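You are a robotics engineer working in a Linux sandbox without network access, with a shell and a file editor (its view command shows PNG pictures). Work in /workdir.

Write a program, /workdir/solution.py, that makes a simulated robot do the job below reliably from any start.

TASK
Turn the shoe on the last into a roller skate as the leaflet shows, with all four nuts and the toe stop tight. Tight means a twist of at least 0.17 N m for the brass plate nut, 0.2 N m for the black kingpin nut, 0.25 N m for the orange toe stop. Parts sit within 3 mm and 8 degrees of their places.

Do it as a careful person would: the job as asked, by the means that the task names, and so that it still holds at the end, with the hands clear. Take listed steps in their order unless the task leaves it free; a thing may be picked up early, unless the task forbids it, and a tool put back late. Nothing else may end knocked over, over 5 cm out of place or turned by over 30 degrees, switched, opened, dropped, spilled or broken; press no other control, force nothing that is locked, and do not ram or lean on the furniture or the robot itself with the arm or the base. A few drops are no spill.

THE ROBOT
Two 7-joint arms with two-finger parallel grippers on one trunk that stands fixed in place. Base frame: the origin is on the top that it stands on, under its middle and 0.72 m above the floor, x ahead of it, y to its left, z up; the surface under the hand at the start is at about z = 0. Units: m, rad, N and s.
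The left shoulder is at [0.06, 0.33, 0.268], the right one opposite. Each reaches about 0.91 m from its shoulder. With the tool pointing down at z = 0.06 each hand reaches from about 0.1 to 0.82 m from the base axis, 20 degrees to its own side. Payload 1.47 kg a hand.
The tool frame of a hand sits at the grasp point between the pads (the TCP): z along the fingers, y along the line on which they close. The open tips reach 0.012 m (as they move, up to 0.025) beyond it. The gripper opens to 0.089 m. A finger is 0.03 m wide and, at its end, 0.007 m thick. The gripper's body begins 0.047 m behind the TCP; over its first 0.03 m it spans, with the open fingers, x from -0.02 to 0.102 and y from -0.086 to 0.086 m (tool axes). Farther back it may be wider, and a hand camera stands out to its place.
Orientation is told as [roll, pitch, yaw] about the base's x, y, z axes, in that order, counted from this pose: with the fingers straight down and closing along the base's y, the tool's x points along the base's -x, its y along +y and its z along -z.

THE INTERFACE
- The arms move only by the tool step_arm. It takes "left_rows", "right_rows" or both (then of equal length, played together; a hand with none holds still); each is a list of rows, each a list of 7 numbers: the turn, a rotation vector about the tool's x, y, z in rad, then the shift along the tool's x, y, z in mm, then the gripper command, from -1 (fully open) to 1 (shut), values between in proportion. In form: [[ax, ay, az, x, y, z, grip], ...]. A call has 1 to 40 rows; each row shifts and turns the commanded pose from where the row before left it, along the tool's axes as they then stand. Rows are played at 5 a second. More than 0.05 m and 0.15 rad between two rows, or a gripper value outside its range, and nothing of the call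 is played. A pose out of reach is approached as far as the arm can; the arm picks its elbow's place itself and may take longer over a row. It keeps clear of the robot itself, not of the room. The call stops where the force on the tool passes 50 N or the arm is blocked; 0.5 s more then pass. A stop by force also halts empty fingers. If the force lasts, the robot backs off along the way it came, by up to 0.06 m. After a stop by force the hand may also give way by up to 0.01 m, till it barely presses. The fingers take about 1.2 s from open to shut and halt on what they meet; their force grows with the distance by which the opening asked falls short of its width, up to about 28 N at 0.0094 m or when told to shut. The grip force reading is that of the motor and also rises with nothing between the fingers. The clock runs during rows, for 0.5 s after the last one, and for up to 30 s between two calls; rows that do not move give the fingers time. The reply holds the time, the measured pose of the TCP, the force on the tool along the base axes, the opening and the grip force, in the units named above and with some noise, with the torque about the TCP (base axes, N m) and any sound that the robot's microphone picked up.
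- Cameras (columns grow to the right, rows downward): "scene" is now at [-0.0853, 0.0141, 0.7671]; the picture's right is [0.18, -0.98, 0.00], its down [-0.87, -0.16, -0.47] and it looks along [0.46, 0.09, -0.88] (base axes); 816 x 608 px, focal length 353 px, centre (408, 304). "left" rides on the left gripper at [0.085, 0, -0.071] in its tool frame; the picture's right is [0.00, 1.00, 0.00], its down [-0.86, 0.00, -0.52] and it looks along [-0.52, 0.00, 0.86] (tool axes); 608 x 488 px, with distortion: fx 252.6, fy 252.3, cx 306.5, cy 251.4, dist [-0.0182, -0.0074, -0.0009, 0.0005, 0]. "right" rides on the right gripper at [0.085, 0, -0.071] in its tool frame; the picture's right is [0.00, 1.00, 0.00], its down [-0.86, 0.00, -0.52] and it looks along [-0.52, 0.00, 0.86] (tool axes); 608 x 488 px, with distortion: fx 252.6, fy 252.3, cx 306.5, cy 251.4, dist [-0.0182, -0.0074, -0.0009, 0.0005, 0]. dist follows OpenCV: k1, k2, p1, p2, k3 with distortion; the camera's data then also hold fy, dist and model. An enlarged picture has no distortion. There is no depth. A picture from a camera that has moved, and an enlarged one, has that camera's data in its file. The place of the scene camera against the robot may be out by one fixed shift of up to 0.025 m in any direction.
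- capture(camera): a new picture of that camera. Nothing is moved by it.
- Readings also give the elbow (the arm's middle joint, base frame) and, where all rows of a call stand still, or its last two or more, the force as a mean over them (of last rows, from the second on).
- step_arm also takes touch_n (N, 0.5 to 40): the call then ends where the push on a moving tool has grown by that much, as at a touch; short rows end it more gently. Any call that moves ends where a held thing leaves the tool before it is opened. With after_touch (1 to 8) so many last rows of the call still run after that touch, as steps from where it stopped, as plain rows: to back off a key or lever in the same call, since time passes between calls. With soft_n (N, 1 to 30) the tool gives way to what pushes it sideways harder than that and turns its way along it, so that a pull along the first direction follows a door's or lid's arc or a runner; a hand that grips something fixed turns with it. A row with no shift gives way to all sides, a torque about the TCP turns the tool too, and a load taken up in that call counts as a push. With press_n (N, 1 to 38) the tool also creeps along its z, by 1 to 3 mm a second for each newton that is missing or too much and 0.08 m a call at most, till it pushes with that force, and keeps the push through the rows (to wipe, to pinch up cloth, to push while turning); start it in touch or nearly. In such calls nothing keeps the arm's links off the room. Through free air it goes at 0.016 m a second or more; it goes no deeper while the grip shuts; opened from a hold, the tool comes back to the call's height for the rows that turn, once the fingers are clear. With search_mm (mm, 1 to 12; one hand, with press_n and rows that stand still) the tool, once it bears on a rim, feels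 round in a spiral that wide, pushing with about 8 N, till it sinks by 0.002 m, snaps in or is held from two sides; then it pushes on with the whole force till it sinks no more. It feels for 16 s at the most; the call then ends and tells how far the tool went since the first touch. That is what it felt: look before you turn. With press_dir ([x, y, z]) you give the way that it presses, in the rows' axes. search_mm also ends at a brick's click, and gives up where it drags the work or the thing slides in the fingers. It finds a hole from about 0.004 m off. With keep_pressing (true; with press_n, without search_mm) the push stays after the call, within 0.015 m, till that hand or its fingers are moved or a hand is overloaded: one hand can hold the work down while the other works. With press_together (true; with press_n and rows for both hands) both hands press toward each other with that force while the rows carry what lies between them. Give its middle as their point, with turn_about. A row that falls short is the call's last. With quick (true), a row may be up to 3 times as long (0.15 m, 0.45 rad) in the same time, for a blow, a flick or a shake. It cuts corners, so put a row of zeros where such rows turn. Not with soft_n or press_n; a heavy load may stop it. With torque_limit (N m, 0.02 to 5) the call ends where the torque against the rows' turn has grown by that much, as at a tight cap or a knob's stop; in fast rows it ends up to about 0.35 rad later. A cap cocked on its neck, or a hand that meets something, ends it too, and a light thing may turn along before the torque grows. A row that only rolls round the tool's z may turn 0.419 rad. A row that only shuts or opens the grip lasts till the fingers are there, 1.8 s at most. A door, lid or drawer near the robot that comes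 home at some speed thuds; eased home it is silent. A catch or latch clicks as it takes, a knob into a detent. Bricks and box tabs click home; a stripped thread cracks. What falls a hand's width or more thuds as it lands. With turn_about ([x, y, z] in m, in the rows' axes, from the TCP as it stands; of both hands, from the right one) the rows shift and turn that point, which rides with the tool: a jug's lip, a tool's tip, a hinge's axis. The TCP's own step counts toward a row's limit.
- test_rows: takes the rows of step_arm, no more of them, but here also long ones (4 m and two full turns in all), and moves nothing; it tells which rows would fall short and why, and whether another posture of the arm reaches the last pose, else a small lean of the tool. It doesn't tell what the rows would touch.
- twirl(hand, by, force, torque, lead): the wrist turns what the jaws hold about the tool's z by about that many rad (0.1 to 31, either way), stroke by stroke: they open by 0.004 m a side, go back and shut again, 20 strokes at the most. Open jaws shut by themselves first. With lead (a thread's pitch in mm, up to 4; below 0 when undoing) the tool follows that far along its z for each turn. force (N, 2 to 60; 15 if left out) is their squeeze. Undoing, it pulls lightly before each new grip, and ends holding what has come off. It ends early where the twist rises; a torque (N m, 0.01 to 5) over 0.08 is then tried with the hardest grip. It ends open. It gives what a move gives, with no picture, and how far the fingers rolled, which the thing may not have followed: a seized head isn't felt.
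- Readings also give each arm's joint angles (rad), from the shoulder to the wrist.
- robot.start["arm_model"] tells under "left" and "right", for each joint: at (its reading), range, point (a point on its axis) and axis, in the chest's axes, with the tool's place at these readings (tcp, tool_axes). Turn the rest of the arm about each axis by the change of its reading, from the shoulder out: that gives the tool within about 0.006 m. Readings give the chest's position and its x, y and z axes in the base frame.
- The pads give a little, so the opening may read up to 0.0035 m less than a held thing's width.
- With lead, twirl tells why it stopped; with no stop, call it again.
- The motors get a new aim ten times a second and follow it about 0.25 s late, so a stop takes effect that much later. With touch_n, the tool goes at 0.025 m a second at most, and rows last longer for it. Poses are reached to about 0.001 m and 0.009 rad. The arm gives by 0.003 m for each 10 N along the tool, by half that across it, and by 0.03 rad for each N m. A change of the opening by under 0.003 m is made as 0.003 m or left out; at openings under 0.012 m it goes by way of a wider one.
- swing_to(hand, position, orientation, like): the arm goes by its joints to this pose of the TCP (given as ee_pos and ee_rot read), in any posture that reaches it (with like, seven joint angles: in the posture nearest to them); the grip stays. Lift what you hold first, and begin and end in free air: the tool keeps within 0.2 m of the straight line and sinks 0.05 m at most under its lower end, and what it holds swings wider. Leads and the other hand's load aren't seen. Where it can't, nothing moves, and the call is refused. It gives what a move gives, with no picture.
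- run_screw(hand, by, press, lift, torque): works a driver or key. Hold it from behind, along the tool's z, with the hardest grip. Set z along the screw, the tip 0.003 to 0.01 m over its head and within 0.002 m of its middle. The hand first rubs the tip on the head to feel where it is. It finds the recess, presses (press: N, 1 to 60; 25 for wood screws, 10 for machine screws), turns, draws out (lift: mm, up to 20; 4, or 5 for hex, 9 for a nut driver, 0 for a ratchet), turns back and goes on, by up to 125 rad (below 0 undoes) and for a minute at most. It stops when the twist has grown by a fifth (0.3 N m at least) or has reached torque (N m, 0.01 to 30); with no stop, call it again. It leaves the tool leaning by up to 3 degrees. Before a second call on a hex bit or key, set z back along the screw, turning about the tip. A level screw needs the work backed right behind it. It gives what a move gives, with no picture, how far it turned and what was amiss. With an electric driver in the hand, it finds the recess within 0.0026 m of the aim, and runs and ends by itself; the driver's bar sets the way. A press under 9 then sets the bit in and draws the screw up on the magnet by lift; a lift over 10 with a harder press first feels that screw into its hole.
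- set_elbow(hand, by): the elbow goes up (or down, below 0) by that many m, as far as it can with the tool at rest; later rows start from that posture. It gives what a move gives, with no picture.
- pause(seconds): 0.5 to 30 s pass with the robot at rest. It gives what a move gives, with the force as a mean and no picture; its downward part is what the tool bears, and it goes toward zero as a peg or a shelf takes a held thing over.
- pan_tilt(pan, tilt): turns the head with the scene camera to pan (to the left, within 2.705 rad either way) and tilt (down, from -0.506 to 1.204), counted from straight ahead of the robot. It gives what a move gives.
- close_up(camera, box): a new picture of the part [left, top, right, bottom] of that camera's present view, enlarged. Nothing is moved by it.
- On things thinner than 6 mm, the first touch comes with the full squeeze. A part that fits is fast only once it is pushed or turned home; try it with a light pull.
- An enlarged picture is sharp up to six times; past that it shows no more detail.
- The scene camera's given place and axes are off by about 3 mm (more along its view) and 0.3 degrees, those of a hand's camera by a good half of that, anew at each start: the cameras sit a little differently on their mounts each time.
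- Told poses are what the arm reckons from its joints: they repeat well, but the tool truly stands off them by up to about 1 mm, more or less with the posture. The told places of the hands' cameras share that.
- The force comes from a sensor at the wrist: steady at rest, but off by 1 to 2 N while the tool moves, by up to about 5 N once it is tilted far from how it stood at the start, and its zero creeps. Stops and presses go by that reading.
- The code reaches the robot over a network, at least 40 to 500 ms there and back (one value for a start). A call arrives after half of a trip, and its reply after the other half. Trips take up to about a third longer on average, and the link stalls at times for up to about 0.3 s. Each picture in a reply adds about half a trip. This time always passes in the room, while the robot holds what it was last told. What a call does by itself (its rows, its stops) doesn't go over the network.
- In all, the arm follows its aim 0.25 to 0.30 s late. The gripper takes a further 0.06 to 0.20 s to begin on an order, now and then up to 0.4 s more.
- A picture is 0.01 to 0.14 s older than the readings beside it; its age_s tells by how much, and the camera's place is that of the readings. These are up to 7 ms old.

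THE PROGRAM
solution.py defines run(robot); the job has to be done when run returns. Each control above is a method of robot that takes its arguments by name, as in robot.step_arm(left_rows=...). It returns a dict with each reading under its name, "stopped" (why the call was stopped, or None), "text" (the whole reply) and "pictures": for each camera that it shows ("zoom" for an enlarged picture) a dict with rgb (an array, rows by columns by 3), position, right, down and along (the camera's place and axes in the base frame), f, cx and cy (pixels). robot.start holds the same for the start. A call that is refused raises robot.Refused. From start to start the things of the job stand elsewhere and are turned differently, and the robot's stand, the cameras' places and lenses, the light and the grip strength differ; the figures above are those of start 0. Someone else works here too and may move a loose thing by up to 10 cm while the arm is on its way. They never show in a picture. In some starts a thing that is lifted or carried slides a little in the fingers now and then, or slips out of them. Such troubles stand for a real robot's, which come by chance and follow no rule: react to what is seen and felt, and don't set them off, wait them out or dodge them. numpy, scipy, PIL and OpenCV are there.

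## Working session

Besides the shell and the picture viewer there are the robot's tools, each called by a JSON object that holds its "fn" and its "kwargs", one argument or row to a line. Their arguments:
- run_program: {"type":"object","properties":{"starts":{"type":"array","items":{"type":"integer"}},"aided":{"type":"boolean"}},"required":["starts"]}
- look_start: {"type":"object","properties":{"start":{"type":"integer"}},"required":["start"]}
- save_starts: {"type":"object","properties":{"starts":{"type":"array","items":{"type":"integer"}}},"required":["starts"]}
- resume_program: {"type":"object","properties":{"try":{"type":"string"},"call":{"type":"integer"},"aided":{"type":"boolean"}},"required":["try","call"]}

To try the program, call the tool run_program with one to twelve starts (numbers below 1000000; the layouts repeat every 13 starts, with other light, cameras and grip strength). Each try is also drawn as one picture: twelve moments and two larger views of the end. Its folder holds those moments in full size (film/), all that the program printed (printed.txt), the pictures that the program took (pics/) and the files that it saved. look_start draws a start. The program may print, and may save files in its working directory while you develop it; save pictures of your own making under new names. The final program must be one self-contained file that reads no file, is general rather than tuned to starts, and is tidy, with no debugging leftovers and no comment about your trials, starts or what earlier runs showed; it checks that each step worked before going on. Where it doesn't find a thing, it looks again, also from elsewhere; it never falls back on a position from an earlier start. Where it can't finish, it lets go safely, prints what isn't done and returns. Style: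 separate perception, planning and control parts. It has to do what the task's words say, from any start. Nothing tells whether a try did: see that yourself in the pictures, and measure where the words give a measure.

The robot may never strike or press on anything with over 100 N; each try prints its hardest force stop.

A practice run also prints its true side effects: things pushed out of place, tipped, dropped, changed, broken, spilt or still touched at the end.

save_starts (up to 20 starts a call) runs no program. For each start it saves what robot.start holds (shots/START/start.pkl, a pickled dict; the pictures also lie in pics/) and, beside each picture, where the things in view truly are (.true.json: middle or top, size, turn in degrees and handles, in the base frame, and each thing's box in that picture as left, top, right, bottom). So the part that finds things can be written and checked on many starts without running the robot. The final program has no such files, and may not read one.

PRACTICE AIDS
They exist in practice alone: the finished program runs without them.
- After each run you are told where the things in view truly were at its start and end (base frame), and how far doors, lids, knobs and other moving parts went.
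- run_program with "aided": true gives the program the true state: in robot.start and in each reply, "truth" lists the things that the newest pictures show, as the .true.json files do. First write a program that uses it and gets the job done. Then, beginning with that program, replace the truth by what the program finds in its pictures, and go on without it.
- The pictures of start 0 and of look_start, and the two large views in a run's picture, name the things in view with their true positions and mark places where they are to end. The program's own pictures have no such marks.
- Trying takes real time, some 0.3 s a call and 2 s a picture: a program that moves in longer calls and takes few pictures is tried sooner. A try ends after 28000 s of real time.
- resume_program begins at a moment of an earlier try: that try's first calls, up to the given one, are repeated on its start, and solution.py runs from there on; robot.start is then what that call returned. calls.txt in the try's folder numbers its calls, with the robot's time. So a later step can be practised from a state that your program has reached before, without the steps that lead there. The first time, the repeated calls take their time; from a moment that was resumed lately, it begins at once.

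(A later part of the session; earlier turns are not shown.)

View /workdir/dev/leaflet_s.png

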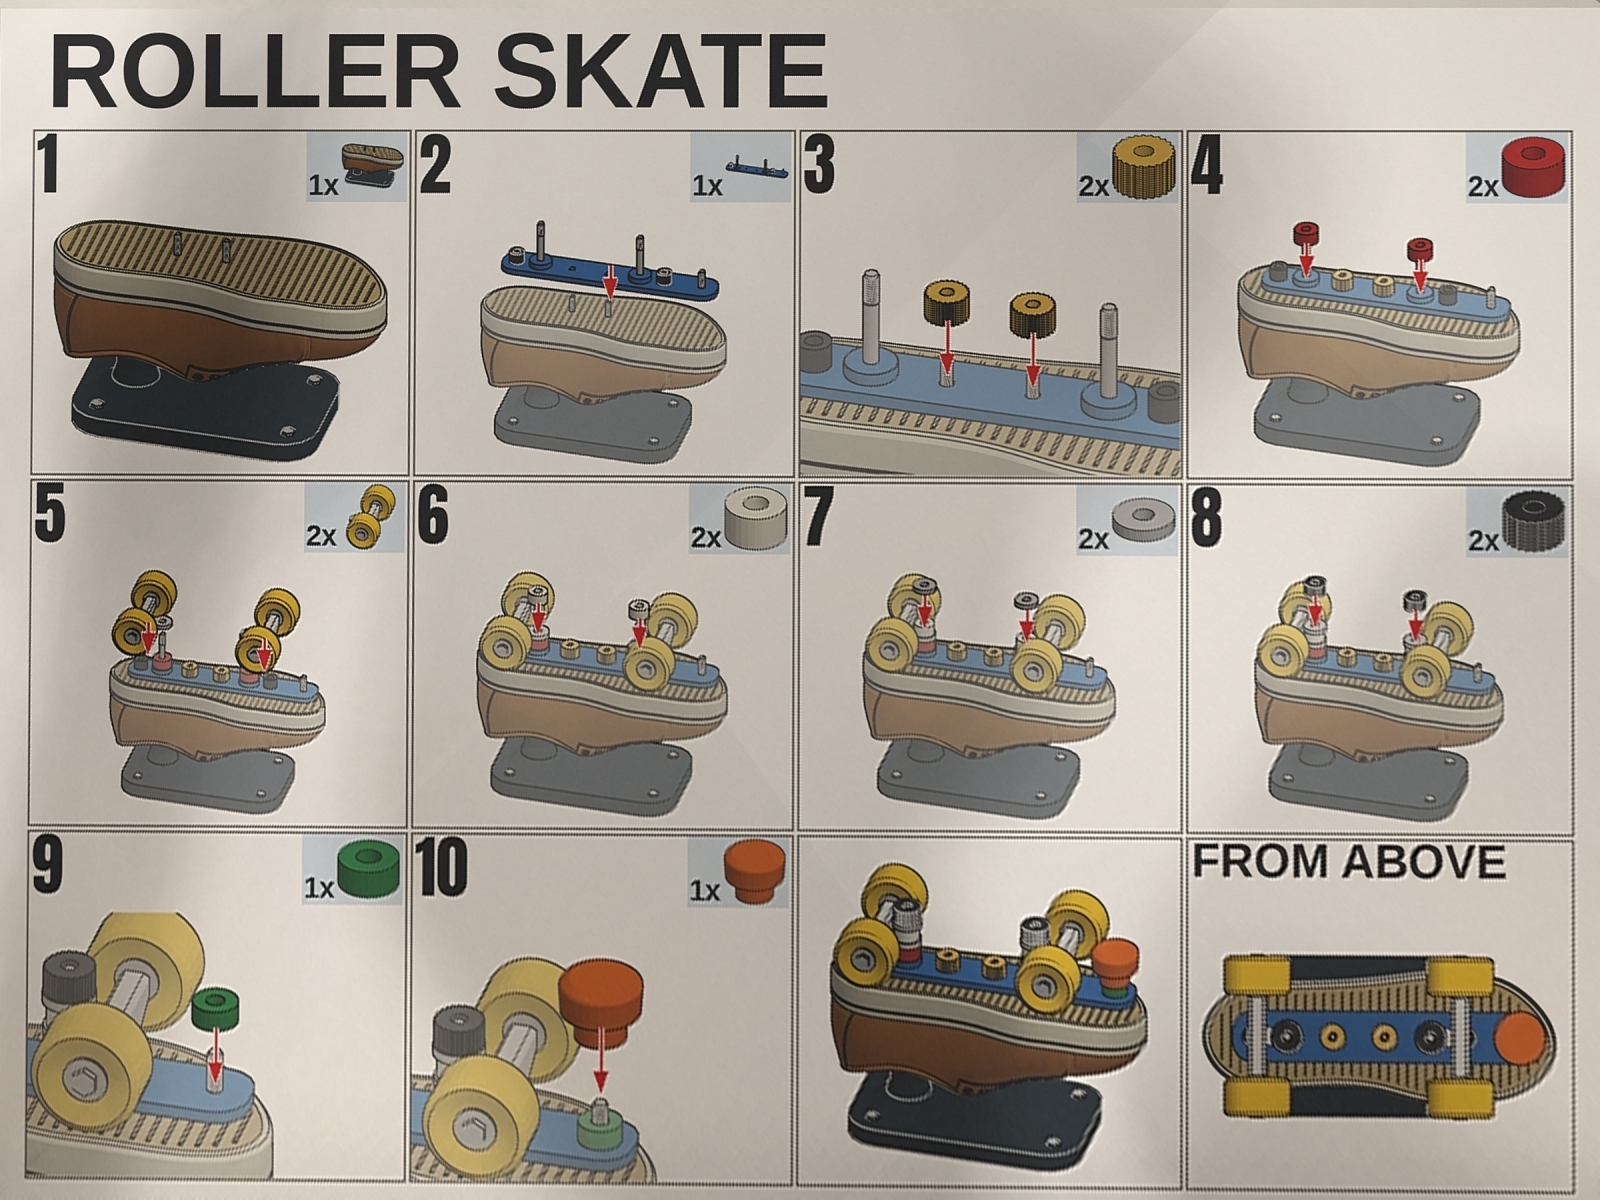

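```bash
cd /workdir; cat dev/data.py dev/runs.py dev/fake.py dev/x_short.py; ls runs; ls runs/015* | head -30
```

```text
"""offline access to the data set"""
import glob,json,cv2,numpy as np,types,sys,time,pickle,os
def load_src():
    S=types.ModuleType('S'); sys.modules['S']=S
    for f in sorted(glob.glob('/workdir/src/*.py')): exec(compile(open(f).read(),f,'exec'),S.__dict__)
    return S
S=load_src()
def raw(f):
    d=json.load(open(f[:-4]+'.json')); d['rgb']=cv2.imread(f)[...,::-1].copy(); return d
STARTS=[13,14,15,16,17,18,19,20,21,22,24,25]
def entries(n):
    m=json.load(open(f'/workdir/runs/013_start{n}/meta.json'))
    fs=sorted(f for f in glob.glob(f'/workdir/runs/013_start{n}/pics/*.png') if not f.split('/')[-1].startswith('000'))
    assert len(fs)==len(m)
    for e,f in zip(m,fs): e['file']=f; e['tool']=np.array(e['tool']); e['start']=n
    return m
CAL=pickle.load(open('/workdir/dev/cal.pkl','rb')) if os.path.exists('/workdir/dev/cal.pkl') else {}
TINT={}
def tint(n,side):
    if (n,side) not in TINT: TINT[n,side]=1.0; TINT[n,side]=S.board_tint(pic([e for e in entries(n) if e['side']==side and e['tag']=='shoe'][0]),S.Ground(shoe_of(n)))
    return TINT[n,side]
def pic(e,cal=True,screens=True):
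    if e['cam']=='scene': return S.Picture(raw(e['file']))
    err=CAL.get((e['start'],e['side']),{'e':np.zeros(3)})['e'] if cal else np.zeros(3)
    w=round(e['w'])
    return S.Picture(raw(e['file']),e['tool'][:3,:3]@err,tint(e['start'],e['side']),[(S.hand_shape(w,w),e['tool'])]+([] if e['tag']=='studs' else [(S.SHOE,shoe_of(e['start']))]) if screens else [])
def draw(p,things,crop=None,size=400,col=(0,0,255)):
    im=np.clip(p.rgb[...,::-1],0,255).astype(np.uint8).copy()
    uv=[p.project(S.carry(T,p.edges_of(sh,T)[0])) for sh,T in things]
    al=np.concatenate(uv) if uv else np.zeros((0,2))
    if crop and len(al):
        c=(al.min(0)+al.max(0))/2; h=(al.max(0)-al.min(0)).max()/2*crop
        k=size/(2*h); M=np.array([[k,0,size/2-k*c[0]],[0,k,size/2-k*c[1]]]); im=cv2.warpAffine(im,M,(size,size),flags=cv2.INTER_CUBIC); al=al@M[:,:2].T+M[:,2]
    for u in al: cv2.circle(im,(int(u[0]*8),int(u[1]*8)),7,col,-1,cv2.LINE_AA,3)
    return im
def sheet(ims,cols,out='/workdir/dev/m1.png',labels=None):
    H=max(i.shape[0] for i in ims);W=max(i.shape[1] for i in ims); rows=(len(ims)+cols-1)//cols
    M=np.zeros((rows*H,cols*W,3),np.uint8)
    for k,i in enumerate(ims):
        M[k//cols*H:k//cols*H+i.shape[0],k%cols*W:k%cols*W+i.shape[1]]=i
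        if labels: cv2.putText(M,labels[k],(k%cols*W+3,k//cols*H+14),0,0.45,(255,0,255),1,cv2.LINE_AA)
    cv2.imwrite(out,M)
def shoe_of(n): return S.shift(267,34-(50 if n%13==11 else 0),151)@S.turn(S.Z,90)
NAMES={'brass plate nut':'BRASS','red truck cushion':'RED','white truck cushion':'WHITE','cushion retainer':'RETAINER','black kingpin nut':'BLACK','green toe spacer':'GREEN','orange toe stop':'TOE_STOP','skate truck':'TRUCK','blue skate plate':'PLATE'}
def groups(n):
    """per part: (truth, wide entry, zoom entries)"""
    out=[]
    for e in entries(n):
        if e['tag'] in NAMES:
            if e['cam']!='zoom': out.append([None,e,[]])
            else: out[-1][2].append(e)
    for g in out:
        e=g[2][0]; p=pic(e)
        c=[t for t in e['truth'] if t['name']==e['tag']]
        if c: g[0]=min(c,key=lambda t:np.linalg.norm(p.project(np.array(t['centre'])*1000)-p.size/2))
    return [g for g in out if g[0] is not None and np.linalg.norm(pic(g[2][0]).project(np.array(g[0]['centre'])*1000)-(304,244))<200]
"""offline access to the pictures of logged runs"""
from data import *
import re
np.set_printoptions(precision=1,suppress=True,linewidth=190)
from fake import Fake
_A={s:S.Arm(Fake(S,0),s) for s in ('left','right')}
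def vec(s): return np.array([float(x) for x in s.split()])
def parse(run):
    """list of picture records, each with the identify lines that followed it"""
    n=int(run.split('start')[1]); d=f'/workdir/runs/{run}'
    fs=sorted((f for f in glob.glob(d+'/pics/*.png') if not f.split('/')[-1].startswith('000')),key=lambda f:int(f.split('/')[-1].split('_')[0]))
    recs=[]; side=None; tool={}; w={'left':89,'right':89}; cam={'left':np.zeros(3),'right':np.zeros(3)}; done=0
    for line in open(d+'/log.txt'):
        m=re.match(r'\[(\d+) (\d+)\]\s+(.*)',line)
        if not m: continue
        c,t,rest=int(m[1]),int(m[2]),m[3]
        k=re.match(r'\. (swing|step_) ([lr]) \d+ [^\[]*\[([^\]]*)\] \[([^\]]*)\].* w ([\d.]+)',rest)
        if k:
            side={'l':'left','r':'right'}[k[2]]; T=S.shift(*vec(k[3])); T[:3,:3]=S.Rotation.from_euler('xyz',vec(k[4]),degrees=True).as_matrix(); tool[side]=T@S.DOWN; w[side]=float(k[5])
        elif rest.startswith(('. capture','. close_up')):
            recs.append(dict(call=c,t=t,side=side,tool=tool.get(side),w=w[side] if side else 89,cam=cam[side].copy() if side else 0,wide='capture' in rest,ids=[],run=run,n=n,done=done))
        elif rest.startswith('calibrate'): cam[side]=vec(re.search(r'cam \[([^\]]*)\]',rest)[1])
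        elif rest.startswith(('identify','find_')) and recs: recs[-1]['ids'].append(rest)
        elif rest.endswith(': done'): done+=1
    # pictures also come with moves; keep those of the same kind in order
    zs=[f for f in fs if 'zoom' in f]; k=0
    for r in recs:
        if not r['wide']: r['file']=zs[k]; k+=1
    assert k==len(zs),(k,len(zs))
    ws=[f for f in fs if 'zoom' not in f]; k=0
    for r in recs:
        if r['wide']: r['file']=ws[k]; k+=1
    assert k==len(ws),(k,len(ws))
    tints={}
    for r in recs:
        if r['wide'] and r['side'] and r['side'] not in tints:
            r['tint']=1.0; t=S.board_tint(picture(r),S.Ground(shoe_of(n))); tints[r['side']]=1.0 if t is None else t
        r['tint']=tints.get(r['side'],1.0)
    return recs
def picture(r,more=()):
    w=round(r['w']); sc=S.Scene(shoe_of(r['n']),[a.kinematics.shoulder for a in _A.values()])
    return S.Picture(raw(r['file']),r['tool'][:3,:3]@r['cam'],r['tint'],[(S.hand_shape(w,w),r['tool']),*sc.solids([]),*more])
"""kinematic stand-in for dry runs"""
import pickle,json,glob,numpy as np,copy
from scipy.spatial.transform import Rotation as Rot
class Fake:
    class Refused(Exception): pass
    def __init__(s,S,n):
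        s.S=S; s.start=pickle.load(open(f'/workdir/shots/{n}/start.pkl','rb')); th={}
        for f in glob.glob(f'/workdir/shots/{n}/pics/*.true.json'):
            for t in json.load(open(f))['things']: th[t['name'],tuple(t['centre'])]=t
        s.start['truth']=list(th.values()); s.r=dict(s.start)
        s.k={a:S.Arm(s,a).kinematics for a in ('left','right')}
    def set(s,a,q):
        T=s.k[a].forward(q)[0]; s.r=dict(s.r); s.r[a+'_joint angles']=list(q); s.r[a+'_ee_pos']=list(T[:3,3]/1000); s.r[a+'_ee_rot']=list(Rot.from_matrix((T@s.S.DOWN)[:3,:3]).as_euler('xyz')); s.r['t']+=2; return s.r
    def swing_to(s,hand,position,orientation,like): return s.set(hand,np.array(like))
    def step_arm(s,**k): return s.r
    def test_rows(s,**k): return s.r
    def capture(s,camera): return s.r
    def close_up(s,camera,box): r=dict(s.r); r['pictures']={'zoom':r['pictures'][camera]}; return r
del LEAFLET[1:]
002_start0
003_start0
004_start0
006_start2
007_start2
008_start10
009_start10
010_start0
010_start1
010_start5
010_start8
011_start10
011_start3
011_start4
012_start10
013_start13
013_start14
013_start15
013_start16
013_start17
013_start18
013_start19
013_start20
013_start21
013_start22
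013_start24
013_start25
014_start14
014_start23
015_start26
015_start27
015_start28
015_start29
015_start30
015_start31
015_start32
015_start33
015_start34
015_start35
015_start37
015_start38
016_start0
runs/015_start26:
calls.txt
film
film.png
log.txt
pics
printed.txt
solution.py

runs/015_start27:
calls.txt
film
film.png
log.txt
pics
printed.txt
solution.py

runs/015_start28:
calls.txt
film
film.png
log.txt
pics
printed.txt
solution.py

runs/015_start29:
calls.txt
film
```

View /workdir/start0/pics/000_scene.png

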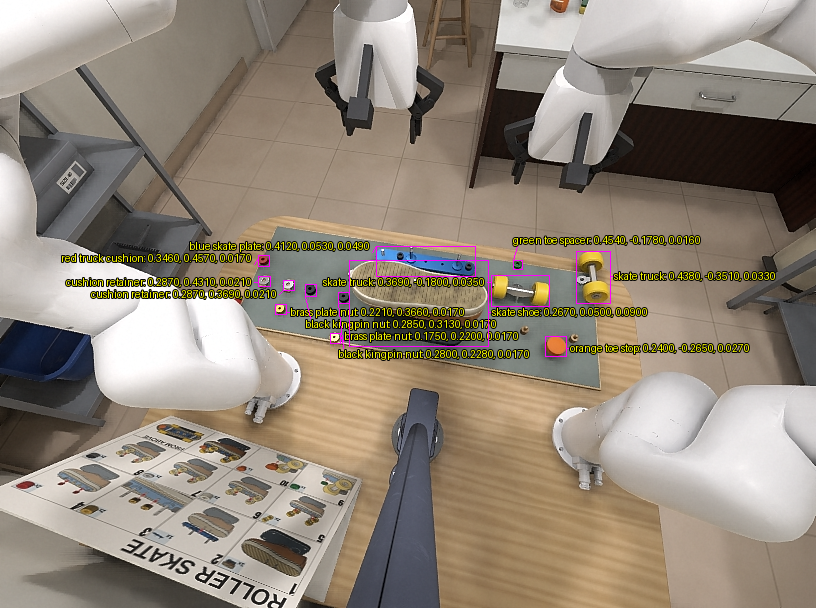

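```bash
cd /workdir/dev; cp -r ../src ../dev/src_015; time python3 t_plan.py 2>&1 | cut -c1-230
```

```text
LAYOUT 0 15
  plate [412.2  30.4  21.4] 0 l c0.5 tilt0 lean0 at[14.   0.  24.6] op52 gap18.5 direct sg1.0 0.1s
  brass nut at t [176.1 221.   17.8] 6 l c16.0 tilt40 lean45 at[-10.    0.   23.2] op33 gap13.5 put | r c1.6 tilt2 lean8 at[ 3.   0.  21.2] op33 gap8.6 direct sg5.8 9.6s
  brass nut at t [221.6 366.7  17. ] 0 l c3.9 tilt15 lean15 at[ 3.   0.  23.2] op33 gap22.0 direct sg6.0 4.8s
  red cushion at [346.5 457.7  17. ] 0 l c0.2 tilt0 lean0 at[ 3.   0.  21.6] op36 gap28.5 direct sg4.0 0.5s
  red cushion at [221.2 477.9  17. ] 0 l c0.2 tilt0 lean0 at[ 3.   0.  21.6] op36 gap30.0 direct sg4.0 0.5s
  truck at the h [ 438.1 -354.6   35.1] 22 r c2.2 tilt22 lean0 at[-14.    0.   22.2] op26 gap30.0 direct sg1.8 0.1s
  truck at the t [ 364.2 -179.1   37.9] 24 r c2.4 tilt24 lean0 at[14.   0.  22.2] op26 gap30.0 direct sg1.8 0.1s
  white cushion  [360.3 132.9  17. ] 0 l c4.4 tilt15 lean15 at[ 3.   0.  23.7] op34 gap5.8 direct sg3.2 6.6s
  white cushion  [347.2 223.9  17. ] 0 l c1.0 tilt0 lean0 at[-4.   0.  21.7] op34 gap8.3 direct sg3.6 0.5s
  retainer at th [287.5 369.8  21. ] 0 l c1.5 tilt0 lean0 at[ 3.   0.  21.4] op38 gap4.2 direct sg2.1 0.9s
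  retainer at th [287.6 431.8  21. ] 0 l c1.4 tilt0 lean0 at[ 3.   0.  21.4] op38 gap4.2 direct sg2.1 0.8s
  black nut at t [280.2 228.8  17.3] 0 l c4.9 tilt15 lean15 at[ 3.   0.  23.3] op37 gap3.7 direct sg8.6 5.3s
  black nut at t [285.6 313.8  17.3] 0 l c0.3 tilt0 lean0 at[ 3.   0.  21.3] op37 gap11.2 direct sg8.5 0.5s
  green spacer [ 453.9 -177.3   16. ] 0 r c0.4 tilt0 lean0 at[ 3.   0.  22.2] op34 gap30.0 direct sg2.3 0.7s
  toe stop [ 239.7 -264.5   27. ] 0 r c1.4 tilt8 lean8 at[ 1.9  0.  26.4] op54 gap28.1 direct sg4.9 1.7s
LAYOUT 1 15
  brass nut at t [360.4 180.3  17. ] 0 l c3.3 tilt8 lean8 at[-4.   0.  23.2] op33 gap8.1 direct sg7.5 3.2s
  red cushion at [477.2 359.4  11.4] 32 l c1.4 tilt32 lean0 at[ 3.   0.  21.6] op36 gap30.0 direct sg4.0 0.3s
  truck at the t [ 205.8 -199.7   37.9] 24 right none | l c11.0 tilt8 lean16 at[14.  -0.  22.2] op26 gap30.0 put 0.4s
  white cushion  [474.7  14.   11.8] 44 l c2.5 tilt36 lean8 at[ 3.   0.  21.7] op34 gap30.0 direct sg2.7 0.7s
  white cushion  [181.9 292.4  17. ] 0 l c12.6 tilt30 lean30 at[10.   0.  23.7] op34 gap10.4 put | r c1.3 tilt0 lean0 at[-4.   0.  21.7] op34 gap9.1 direct sg3.6 8.1s
  black nut at t [474.6 238.   12.8] 41 l c1.8 tilt41 lean0 at[ 3.   0.  21.3] op37 gap30.0 direct sg6.0 0.3s
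  black nut at t [180.9 238.4  17.3] 0 l c12.7 tilt30 lean30 at[10.   0.  23.3] op37 gap15.9 put | r c0.7 tilt0 lean0 at[ 3.   0.  21.3] op37 gap8.2 direct sg6.0 7.7s
LAYOUT 2 15
  brass nut at t [363.1 484.2  10.4] 89 l c13.8 tilt59 lean30 at[-10.    0.   21.2] op33 gap30.0 put | right none 1.7s
  red cushion at [202.  292.5  17. ] 0 l c3.5 tilt15 lean15 at[ 3.   0.  23.6] op36 gap30.0 direct sg4.4 4.2s
  truck at the h [ 296.9 -355.5   38.2] 39 r c3.3 tilt39 lean0 at[-14.   -0.   22.2] op26 gap30.0 direct sg1.8 0.1s
  truck at the t [ 271.6 -176.3   37.9] 1 r c3.6 tilt1 lean0 at[14.  -0.  22.2] op21 gap3.3 direct sg1.8 0.1s
LAYOUT 3 15
  truck at the t [ 317.9 -263.2   38. ] 24 r c10.7 tilt8 lean16 at[14.   0.  22.2] op26 gap27.2 put | l c2.7 tilt24 lean0 at[-14.    0.   22.2] op26 gap30.0 direct sg1.8 0.3s
  black nut at t [175.9 310.9  17.3] 0 l c12.7 tilt30 lean30 at[10.   0.  23.3] op37 gap9.5 put | r c2.5 tilt8 lean8 at[ 3.   0.  21.3] op37 gap9.4 direct sg8.3 7.2s
  green spacer [ 210.9 -216.    16. ] 0 r c2.5 tilt8 lean8 at[ 3.   0.  24.2] op34 gap30.0 direct sg2.7 3.8s
LAYOUT 4 15
  brass nut at t [228.7 306.6  17. ] 0 l c4.0 tilt15 lean15 at[ 3.   0.  23.2] op33 gap10.8 direct sg7.1 5.1s
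  brass nut at t [184.  321.5  17. ] 0 l c12.6 tilt30 lean30 at[10.   0.  23.2] op33 gap11.8 put | r c1.9 tilt0 lean0 at[-10.    0.   21.2] op33 gap13.6 direct sg4.9 7.6s
  truck at the h [ 333.3 -377.4   33.5] 39 r c3.3 tilt39 lean0 at[14.   0.  22.2] op26 gap30.0 direct sg1.8 0.1s
  white cushion  [213.8 250.7  17. ] 0 l c4.6 tilt15 lean15 at[ 3.   0.  23.7] op34 gap4.9 direct sg3.2 6.1s
LAYOUT 5 15
  brass nut at t [477.1  75.1  11. ] 37 l c2.3 tilt29 lean8 at[ 3.   0.  21.2] op33 gap30.0 direct sg5.8 0.6s
  red cushion at [484.4 393.7  11.9] 89 l c15.8 tilt44 lean45 at[-4.   0.  23.6] op36 gap30.0 put | right none 2.0s
  red cushion at [235.5 478.8  12.2] 39 l c1.6 tilt39 lean0 at[ 3.   0.  21.6] op36 gap25.6 direct sg4.0 0.3s
  truck at the t [ 261.6 -175.    38.1] 24 r c3.8 tilt24 lean0 at[-14.   -0.   22.2] op26 gap4.6 direct sg1.8 0.1s
  white cushion  [175.3 102.4  17. ] 0 l c4.2 tilt15 lean15 at[-4.   0.  21.7] op34 gap9.8 direct sg1.9 7.1s
LAYOUT 6 15
  red cushion at [366.3 151.8  17. ] 0 l c3.6 tilt15 lean15 at[ 3.   0.  23.6] op36 gap10.0 direct sg4.4 4.1s
  truck at the h [ 257.  -399.9   30.2] 34 r c3.0 tilt34 lean0 at[-14.   -0.   22.2] op26 gap30.0 direct sg1.8 0.1s
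  truck at the t [ 273.2 -175.8   38.3] 2 r c3.5 tilt2 lean0 at[-14.   -0.   22.2] op21 gap3.8 direct sg1.8 0.1s
  white cushion  [293.7 235.1  17. ] 0 l c3.4 tilt8 lean8 at[-4.   0.  23.7] op34 gap6.9 direct sg4.0 4.1s
  black nut at t [196.3 360.7  17.3] 0 l c12.5 tilt30 lean30 at[10.   0.  23.3] op37 gap22.2 put | r c1.9 tilt0 lean0 at[-10.    0.   21.3] op37 gap27.6 direct sg4.2 9.2s
LAYOUT 7 15
  brass nut at t [172.6 194.1  17. ] 0 l c16.9 tilt45 lean45 at[-10.    0.   23.2] op33 gap28.2 put | r c1.6 tilt0 lean0 at[-4.   0.  21.2] op33 gap7.2 direct sg6.6 9.1s
  truck at the h [ 399.1 -374.5   35.6] 50 r c4.2 tilt50 lean0 at[-14.    0.   22.2] op26 gap30.0 direct sg1.8 0.1s
  truck at the t [ 230.3 -340.7   38. ] 17 right none | l c2.1 tilt17 lean0 at[-14.    0.   22.2] op26 gap10.7 direct sg1.8 0.3s
  white cushion  [198.4 276.2  17. ] 0 l c3.6 tilt15 lean15 at[ 3.   0.  23.7] op34 gap28.1 direct sg3.2 4.6s
LAYOUT 8 15
  brass nut at t [175.3 154.5  17. ] 0 l c13.6 tilt30 lean30 at[10.   0.  23.2] op33 gap9.1 put | right none 18.1s
  red cushion at [172.6 -42.7  17. ] 0 r c2.9 tilt8 lean8 at[-4.   0.  21.6] op36 gap10.1 direct sg3.3 2.6s
  truck at the t [ 325.4 -148.2   38. ] 24 r c12.4 tilt0 lean24 at[-14.    0.   22.2] op26 gap16.0 put | l c12.6 tilt0 lean24 at[-14.    0.   22.2] op26 gap16.0 put 0.5s
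  black nut at t [476.8 208.8  12.3] 90 l c20.3 tilt30 lean60 at[-10.    0.   23.3] op37 gap26.7 put | r c22.7 tilt33 lean60 at[-10.    0.   23.3] op37 gap30.0 put 4.4s
  black nut at t [176.6 261.   17.3] 0 l c12.6 tilt30 lean30 at[10.   0.  23.3] op37 gap14.2 put | r c0.7 tilt0 lean0 at[ 3.   0.  21.3] op37 gap11.5 direct sg6.0 7.0s
  toe stop [ 240.7 -436.6   16. ] 180 r c30.1 tilt60 lean120 at[-3.1  0.  16.4] op54 gap30.0 put | l c32.6 tilt45 lean135 at[-4.3  0.  14.8] op54 gap24.6 put 4.6s
LAYOUT 9 15
  brass nut at t [477.  140.9  11. ] 37 l c2.7 tilt37 lean0 at[ 3.   0.  23.2] op33 gap23.2 direct sg6.4 0.9s
  brass nut at t [303.9 231.3  17. ] 0 l c4.0 tilt8 lean8 at[-4.   0.  23.2] op33 gap5.7 direct sg5.7 3.8s
  truck at the h [ 320.5 -332.3   38.1] 24 r c10.6 tilt8 lean16 at[14.   0.  22.2] op26 gap28.6 put | l c2.7 tilt24 lean0 at[-14.   -0.   22.2] op26 gap28.2 direct sg1.8 0.3s
  truck at the t [ 203.6 -210.8   37.9] 24 r c2.5 tilt24 lean0 at[14.   0.  22.2] op26 gap17.6 direct sg1.8 0.1s
  white cushion  [182.1 230.3  17. ] 0 l c12.7 tilt30 lean30 at[10.   0.  23.7] op34 gap10.6 put | r c0.7 tilt0 lean0 at[ 3.   0.  21.7] op34 gap10.6 direct sg3.6 8.2s
  black nut at t [216.2 301.3  17.3] 0 l c3.5 tilt15 lean15 at[ 3.   0.  23.3] op37 gap30.0 direct sg8.6 3.7s
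  black nut at t [211.1 420.   17.3] 0 l c2.5 tilt8 lean8 at[ 3.   0.  23.3] op37 gap16.6 direct sg8.6 2.2s
LAYOUT 11 15
  brass nut at t [195.6 205.4  17. ] 0 l c2.7 tilt8 lean8 at[ 3.   0.  23.2] op33 gap9.2 direct sg4.0 2.5s
  brass nut at t [205.6 247.1  17. ] 0 l c4.0 tilt15 lean15 at[ 3.   0.  23.2] op33 gap19.2 direct sg6.0 4.3s
  red cushion at [196.5 308.4  17. ] 0 l c12.6 tilt30 lean30 at[10.   0.  23.6] op36 gap23.4 put | r c0.7 tilt0 lean0 at[ 3.   0.  21.6] op36 gap13.5 direct sg4.0 6.2s
  truck at the h [ 285.1 -287.7   37.9] 24 r c3.8 tilt16 lean8 at[14.   0.  22.2] op26 gap10.5 direct sg1.9 0.1s
  truck at the t [ 217.1 -193.    38. ] 24 right none | l c14.2 tilt0 lean24 at[-14.   -0.   22.2] op26 gap4.5 put 0.4s
  white cushion  [274.7 438.2  10.8] 90 l c13.8 tilt60 lean30 at[-10.    0.   21.7] op34 gap29.2 put | right none 1.5s
  black nut at t [284.4 188.7  17.3] 0 l c3.1 tilt8 lean8 at[-4.   0.  23.3] op37 gap7.9 direct sg8.6 2.2s
LAYOUT 12 15
  red cushion at [359.2  29.2  17. ] 0 l c3.2 tilt8 lean8 at[-4.   0.  23.6] op36 gap8.7 direct sg5.2 2.8s
  truck at the t [ 220.  -212.7   38.1] 24 r c2.5 tilt24 lean0 at[-14.    0.   22.2] op26 gap12.8 direct sg1.8 0.1s
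  white cushion  [196.9 322.6  17. ] 0 l c12.6 tilt30 lean30 at[10.   0.  23.7] op34 gap17.2 put | r c0.7 tilt0 lean0 at[ 3.   0.  21.7] op34 gap11.2 direct sg3.6 7.0s
  black nut at t [198.  236.2  17.3] 0 l c13.3 tilt30 lean30 at[10.   0.  23.3] op37 gap6.2 put | r c0.7 tilt0 lean0 at[ 3.   0.  21.3] op37 gap11.0 direct sg8.5 5.9s
real	4m52.866s
user	4m49.715s
sys	0m0.135s
```

```bash
cd /workdir/runs; grep -h "^\[.*lower " 015_*/log.txt | sed -E 's/^\[[0-9 ]+\] lower //; s/ cpu.*//' | sed -E 's/ at the (heel|toe)//' | awk -F'off' '{a[$1]=a[$1] $2} END{for(k in a) print k, a[k]}' | sed -E 's/\[ *[-0-9.]+ +[-0-9.]+ +([-0-9.]+) *\]/\1/g'; echo; grep -h -B1 -A2 "pre6" 015_*/log.txt | cut -c1-330 | head -60
```

```text
red cushion   -0.5 0.3 0.7 0.4 0.6 0. 0.6 0.7 -0.4 0.9 0.5 0.3
toe stop   -0.5 2.1
truck   1.7 1.7 1.6 1.6 1.7 2.1 2. 2.2 5.5 1.6 0.9
retainer   -0.1 0.3 -0.5 -0.3 0.4 -0.4
brass nut   -0.6 0.1 0.3 -0. -2.8 -3. -2.6 -2.6 -3.1 -2.7 0.2 0.3 0.1 -0.2 0.5 0. 0.2 -0.8 0. -0.1 0.1 0.1
black nut   -2.7 1.8 2.2 2.3 2.1
plate   0.4 0.1 -0.3 0.1 0.3 -0.2 -0.4 -0. 0.2 0.
green spacer   -0.4 0.1
white cushion   0.7 0.1 0.4 0.9 0.8 -0.9 -0.2 -0. -9.8

[131 182]   . step_ l 5 tou4 [265.8  15.  194.7] [ -0.  -1. 135.] F [-0.2  0.1 -0.3] Tz 0.0 w 20.3 j7 0.2 STOP 4 (left hand): touch; the c
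[132 188]   . step_ l 5 pre6 [265.5  14.4 189.9] [  0.  -1. 134.] F [ 0.4 -0.9  0.2] Tz -0.05 w 20.0 j7 0.18 STOP 5 (left hand): it sank and bears again, or is held from two sides; the comm the left tool went since the first touch: [0.0002, -0.0001, -0.0002]
[132 188] lower brass nut at the heel off [-0.5 -0.5 -0. ] cpu 0.0
[133 189]   . step_ l 1  [265.5  14.5 189.7] [  0.  -1. 134.] F [ 0.6 -0.3 -0.1] Tz 0.0 w 25.2 j7 0.18 
--
[387 611]   . step_ l 9 tou4 [266.9 -19.3 230.5] [-0. -1. 91.] F [-0.3  0.1  0.1] Tz 0.01 w 25.9 j7 -0.53 STOP 4 (left hand): touch; the c
[388 614]   . step_ l 5 pre6 [266.3 -18.8 214.9] [-0. -0. 91.] F [0.  0.3 0.2] Tz 0.0 w 25.9 j7 -0.53 STOP 5 (left hand): it sank and bears again, or is held from two sides; the comm the left tool went since the first touch: [-0.0005, 0.0003, -0.0156]
[388 614] lower retainer at the heel off [-0.2  0.2 -0.1] cpu 0.0
[389 615]   . step_ l 1  [266.3 -18.8 214.8] [-0. -0. 91.] F [0. 0. 0.] Tz 0.0 w 32.0 j7 -0.53 
--
[175 291]   . step_ l 5 tou4 [266.7  56.4 197.4] [ -0.  -0. 135.] F [-0.2 -0.2 -0.4] Tz 0.0 w 20.4 j7 0.12 STOP 4 (left hand): touch; the c
[176 298]   . step_ l 5 pre6 [265.7  56.2 192.2] [ -0.   1. 135.] F [-0.3 -0.9  0.3] Tz 0.0 w 19.9 j7 0.14 STOP 5 (left hand): it sank and bears again, or is held from two sides; the comm the left tool went since the first touch: [-0.0003, 0.0002, -0.0003]
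[176 298] lower brass nut at the toe off [-1.  -0.4 -0.2] cpu 0.0
[177 299]   . step_ l 1  [265.7  56.3 192.1] [ -0.   1. 135.] F [ 0.2 -0.3 -0.2] Tz 0.0 w 25.2 j7 0.14 
--
[281 492]   . step_ l 19 tou4 [269.7  89.9 235.5] [  0.  -1. -75.] F [-0.7 -0.5  0.1] Tz 0.0 w 24.0 j7 2.64 STOP 5 (left hand): touch; the c
[282 506]   . step_ l 5 pre6 [270.1  89.2 190.3] [  0.  -1. -75.] F [-0.9 -0.3  0.8] Tz 0.0 w 24.0 j7 2.63 STOP 5 (left hand): it sank and bears again, or is held from two sides; the comm the left tool went since the first touch: [0.0009, -0.0006, -0.0005]
[282 506] lower red cushion at the toe off [ 0.4 -1.1  0. ] cpu 0.1
[283 507]   . step_ l 1  [270.1  89.2 190.2] [  0.  -1. -75.] F [ 0.2 -0.2 -0.2] Tz 0.0 w 30.0 j7 2.63 
--
[309 545]   . step_ r 15 tou4 [253.  -47.8 241.7] [-2. -0. -0.] F [ 0.7 -0.8 -2.1] Tz -0.01 w 13.9 j7 -2.15 STOP 5 (right hand): touch; the 
[310 556]   . step_ r 5 pre6 [253.5 -46.7 209.9] [-3. -0. -1.] F [-0.4 -1.1 -1.1] Tz -0.01 w 13.9 j7 -2.13 STOP 5 (right hand): it sank and bears again, or is held from two sides; the com the right tool went since the first touch: [0.0008, 0.0011, 0.0001]
[310 556] lower truck at the heel off [0.7 1.3 1.6] cpu 0.0
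[311 558]   . step_ r 1  [253.5 -46.9 210. ] [-3. -0. -1.] F [-0.6 -2.5  0.8] Tz 0.0 w 19.7 j7 -2.13 
--
[358 630]   . step_ l 13 tou4 [268.5 -22.6 235.1] [ 0. -0. 90.] F [0.1 0.1 0. ] Tz -0.01 w 22.1 j7 -0.54 STOP 5 (left hand): touch; the c
[359 636]   . step_ l 5 pre6 [268.9 -21.8 207.2] [ 0.  0. 90.] F [-0.2  0.1  0.9] Tz -0.01 w 21.6 j7 -0.55 STOP 5 (left hand): it sank and bears again, or is held from two sides; the comm the left tool went since the first touch: [0.0, 0.0011, -0.0281]
[359 636] lower white cushion at the heel off [0.1 0.7 0.4] cpu 0.0
[360 637]   . step_ l 1  [268.9 -21.8 207.1] [ 0.  0. 90.] F [ 0.  -0.1  0.1] Tz -0.01 w 27.6 j7 -0.55 
--
[404 733]   . step_ l 13 tou4 [269.   88.7 235. ] [  0.  -0. -90.] F [-0.5 -0.6 -0.1] Tz -0.01 w 20.9 j7 2.4 STOP 4 (left hand): touch; the c
[405 740]   . step_ l 5 pre6 [267.5  88.2 207.4] [  0.  -0. -90.] F [0.6 0.2 0.4] Tz -0.01 w 20.9 j7 2.4 STOP 5 (left hand): it sank and bears again, or is held from two sides; the comm the left tool went since the first touch: [-0.0015, -0.0004, -0.0001]
[405 740] lower white cushion at the toe off [-1.8 -0.6  0.9] cpu 0.0
[406 741]   . step_ l 1  [267.5  88.2 207.3] [  0.  -0. -90.] F [ 0.   0.  -0.3] Tz -0.02 w 27.1 j7 2.4 
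--
[427 773]   . step_ l 9 tou4 [268.8 -21.4 231.2] [ 0. -0. 90.] F [-0.3  0.2 -0.4] Tz -0.01 w 25.9 j7 -0.55 STOP 5 (left hand): touch; the c
[428 780]   . step_ l 5 pre6 [267.1 -20.3 215.5] [-1.  0. 90.] F [ 0.7 -0.8  0.4] Tz -0.01 w 25.9 j7 -0.54 STOP 5 (left hand): it sank and bears again, or is held from two sides; the comm the left tool went since the first touch: [-0.0014, 0.0013, 0.0001]
[428 780] lower retainer at the heel off [-1.7  1.1 -0.5] cpu 0.0
[429 781]   . step_ l 1  [267.  -20.2 215.4] [-1. -0. 90.] F [ 0.3 -0.1 -0.1] Tz -0.02 w 31.9 j7 -0.54 
--
[451 813]   . step_ l 9 tou4 [269.1  88.3 231.9] [  0.  -1. -90.] F [-1.5 -0.3 -0.9] Tz -0.01 w 25.9 j7 2.39 STOP 5 (left hand): touch; the c
[452 819]   . step_ l 5 pre6 [267.1  88.1 216.1] [  1.  -1. -90.] F [ 1.6 -0.3  0.3] Tz -0.02 w 25.9 j7 2.4 STOP 5 (left hand): it sank and bears again, or is held from two sides; the comm the left tool went since the first touch: [-0.0019, -0.0001, 0.0001]
[452 819] lower retainer at the toe off [-2.2 -0.7 -0.3] cpu 0.0
[453 820]   . step_ l 1  [267.   88.1 216. ] [  1.  -1. -90.] F [ 0.3  0.2 -0.4] Tz -0.01 w 31.7 j7 2.4 
--
[150 249]   . step_ l 5 tou4 [267.6  10.3 196.1] [  0.  -0. -75.] F [ 0.4  0.4 -0.3] Tz 0.0 w 20.1 j7 2.82 STOP 5 (left hand): touch; the c
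[151 254]   . step_ l 5 pre6 [267.7  11.1 190.9] [  0.  -1. -75.] F [-0.1 -0.8  0.2] Tz 0.01 w 20.1 j7 2.8 STOP 5 (left hand): it sank and bears again, or is held from two sides; the comm the left tool went since the first touch: [0.0, 0.0003, -0.0001]
[151 254] lower brass nut at the heel off [0.4 1.1 0. ] cpu 0.0
[152 256]   . step_ l 1  [267.7  11.1 190.8] [  0.  -1. -75.] F [-0.3 -0.6  0. ] Tz 0.01 w 25.1 j7 2.8 
--
[172 270]   . step_ l 5 tou4 [262.7  52.  194.2] [   0.    7. -150.] F [-0.1  0.   0.3] Tz 0.01 w 20.9 j7 1.61 STOP 4 (left hand): touch; the c
[173 272]   . step_ l 5 pre6 [262.1  52.3 188.6] [   0.    8. -150.] F [ 0.4 -0.4  0.2] Tz 0.03 w 20.0 j7 1.62 STOP 5 (left hand): it sank and bears again, or is held from two sides; the comm the left tool went since the first touch: [-0.0009, 0.0006, -0.0054]
[173 272] lower brass nut at the toe off [-0.7  0.5 -0.8] cpu 0.0
[174 274]   . step_ l 1  [262.1  52.3 188.6] [   0.    8. -150.] F [ 0.5 -0.5  0.2] Tz 0.01 w 25.2 j7 1.62 
--
[316 508]   . step_ r 15 tou4 [252.  114.7 231.4] [ -1.   1. 180.] F [ 0.7  1.2 -2.8] Tz 0.04 w 13.9 j7 1.18 STOP 10 (right hand): touch; the
[317 509]   . step_ r 5 pre6 [252.2 115.  228.4] [ -1.   1. 180.] F [ 0.3 -0.4 -0.3] Tz 0.01 w 0.0 j7 1.18 STOP 4 (right hand): the held thing left the tool; the commanded pose is now the the right tool went since the first touch: [0.0001, -0.0002, -0.0026]
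[317 509] ## truck at the toe: the truck left the fingers
[318 510]   . step_ r 2  [251.8 114.9 258.5] [ -1.   1. 180.] F [ 0.3 -0.4 -0.5] Tz 0.01 w 0.0 j7 1.18 
--
```

```bash
cd /workdir/runs; grep -n "best_grasp . truck" 015_*/log.txt | grep -v "lean 0" | cut -c1-170 | head -20; echo; grep -h "find_in_hand" 015_*/log.txt | grep -E "truck|toe stop" | cut -c1-220
```

```text
015_start27/log.txt:352:[267 481] best_grasp R truck None cpu 0.1
015_start27/log.txt:353:[267 481] best_grasp L truck c 12.6 at [ 207.7 -212.3   60.2] tilt 0 lean 24 held [-14.   -0.   22.2] op 26 cpu 0.1
015_start27/log.txt:370:[279 496] best_grasp L truck c 12.2 at [ 207.5 -213.1   60.2] tilt 0 lean 24 held [-14.   -0.   22.2] op 26 cpu 0.2
015_start27/log.txt:377:[285 507] best_grasp L truck None cpu 0.2
015_start27/log.txt:388:[291 514] best_grasp R truck c 3.0 at [ 260.3 -371.2   58.8] tilt 11 lean 8 held [14.  -0.  22.2] op 26 cpu 0.1
015_start27/log.txt:420:[315 552] best_grasp R truck None cpu 0.2
015_start27/log.txt:421:[315 552] best_grasp L truck None cpu 0.2
015_start27/log.txt:429:[319 557] best_grasp R truck None cpu 0.1
015_start27/log.txt:430:[319 557] best_grasp L truck None cpu 0.2
015_start27/log.txt:438:[323 562] best_grasp R truck None cpu 0.2
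015_start27/log.txt:439:[323 562] best_grasp L truck None cpu 0.2
015_start27/log.txt:447:[327 567] best_grasp R truck None cpu 0.2
015_start27/log.txt:448:[327 567] best_grasp L truck None cpu 0.2
015_start27/log.txt:456:[331 572] best_grasp R truck None cpu 0.1
015_start27/log.txt:457:[331 572] best_grasp L truck None cpu 0.2
015_start27/log.txt:465:[335 577] best_grasp R truck None cpu 0.1
015_start27/log.txt:466:[335 577] best_grasp L truck None cpu 0.2
015_start27/log.txt:474:[339 582] best_grasp R truck None cpu 0.1
015_start27/log.txt:475:[339 582] best_grasp L truck None cpu 0.2
015_start27/log.txt:483:[343 586] best_grasp R truck None cpu 0.1

[304 537] find_in_hand truck was [14.  -0.  22.3] now [13.6 -0.  21.9] change [-0.   0.4  0.4] [0.1 0.8 0.2] q 0.64 ERR [0.3 1.  0.1] true tilt 1 yaw -90.0 cpu 0.4
[292 469] find_in_hand truck was [-13.4  -0.   22.2] now [-12.3   0.   22.3] change [ 0.   1.2 -0. ] [-0.2  2.5  0.2] q 0.68 ERR [-0.1  0.3  0.7] true tilt 1 yaw -89.0 cpu 0.3
[317 508] find_in_hand truck was [14.   0.  21.5] now [13.6  0.  21.9] change [-0.  -0.4 -0.4] [-0.6 -0.4 -0.2] q 0.70 ERR [-0.6  0.1  0.2] true tilt 1 yaw 90.0 cpu 0.4
[304 538] find_in_hand truck was [-14.6  -0.   22.9] now [-15.1   0.   22.9] change [ 0.  -0.5  0.1] [ 0.1 -1.9 -0.3] q 0.65 ERR [1.4 0.3 0.7] true tilt 3 yaw -90.0 cpu 0.4
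[333 590] find_in_hand truck was [13.4  0.  22.6] now [13.7 -0.  22. ] change [-0.   0.3  0.5] [-0.5 -0.  -0.3] q 0.67 ERR [ 0.7 -0.7  0.7] true tilt 2 yaw 90.0 cpu 0.3
[614 1148] find_in_hand toe stop was [ 0.8  0.  26.4] now [ 0.9  0.  26.3] change [0.  0.  0.1] [-0.  -0.1 -0. ] q 0.69 ERR [ 0.7 -0.3  0.6] true tilt 0 yaw 119.0 cpu 0.1
[289 464] find_in_hand truck was [14.   0.  23.1] now [13.2 -0.  23.3] change [ 0.  -0.8 -0.3] [-0.1  0.1  0. ] q 0.67 ERR [-0.1  0.2  1.1] true tilt 1 yaw -90.0 cpu 0.3
[314 503] find_in_hand truck was [13.7  0.  22.5] now [14.5  0.  26.8] change [-0.   0.7 -4.3] [-1.4 -1.  -0. ] q 0.64 ERR [ 0.  -0.5  0.4] true tilt 3 yaw 90.0 cpu 0.4
[642 1070] find_in_hand truck was [14.1  0.  22.9] now [14.3  0.  22.6] change [-0.   0.2  0.3] [-0.1 -0.6 -0.4] q 0.67 ERR [ 0.5 -0.1  0.9] true tilt 2 yaw -90.0 cpu 0.3
[736 1186] find_in_hand truck was [-13.5   0.   21.2] now [-14.8   0.   20.8] change [0.  1.3 0.4] [0.  0.9 0.1] q 0.67 ERR [ 0.7 -0.4  0.3] true tilt 1 yaw 90.0 cpu 0.3
[1019 1696] find_in_hand toe stop was [ 2.7  0.  25.8] now [ 1.3 -0.  24.8] change [1.3 0.  1. ] [ 0.1  1.  -0. ] q 0.53 ERR [ 0.1  2.2 -1.9] true tilt 1 yaw -97.0 cpu 0.1
[280 487] find_in_hand truck was [13.8  0.  22. ] now [13.4  0.  22. ] change [-0.  -0.4 -0. ] [-0.4  0.4 -0.3] q 0.67 ERR [ 0.4 -0.1  0.1] true tilt 1 yaw -91.0 cpu 0.3
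[305 543] find_in_hand truck was [-14.  -0.  22.] now [-14.1  -0.   21.2] change [ 0.  -0.2  0.7] [ 0.1 -0.7 -0.1] q 0.66 ERR [ 0.  -0.2 -0.3] true tilt 2 yaw 90.0 cpu 0.4
```

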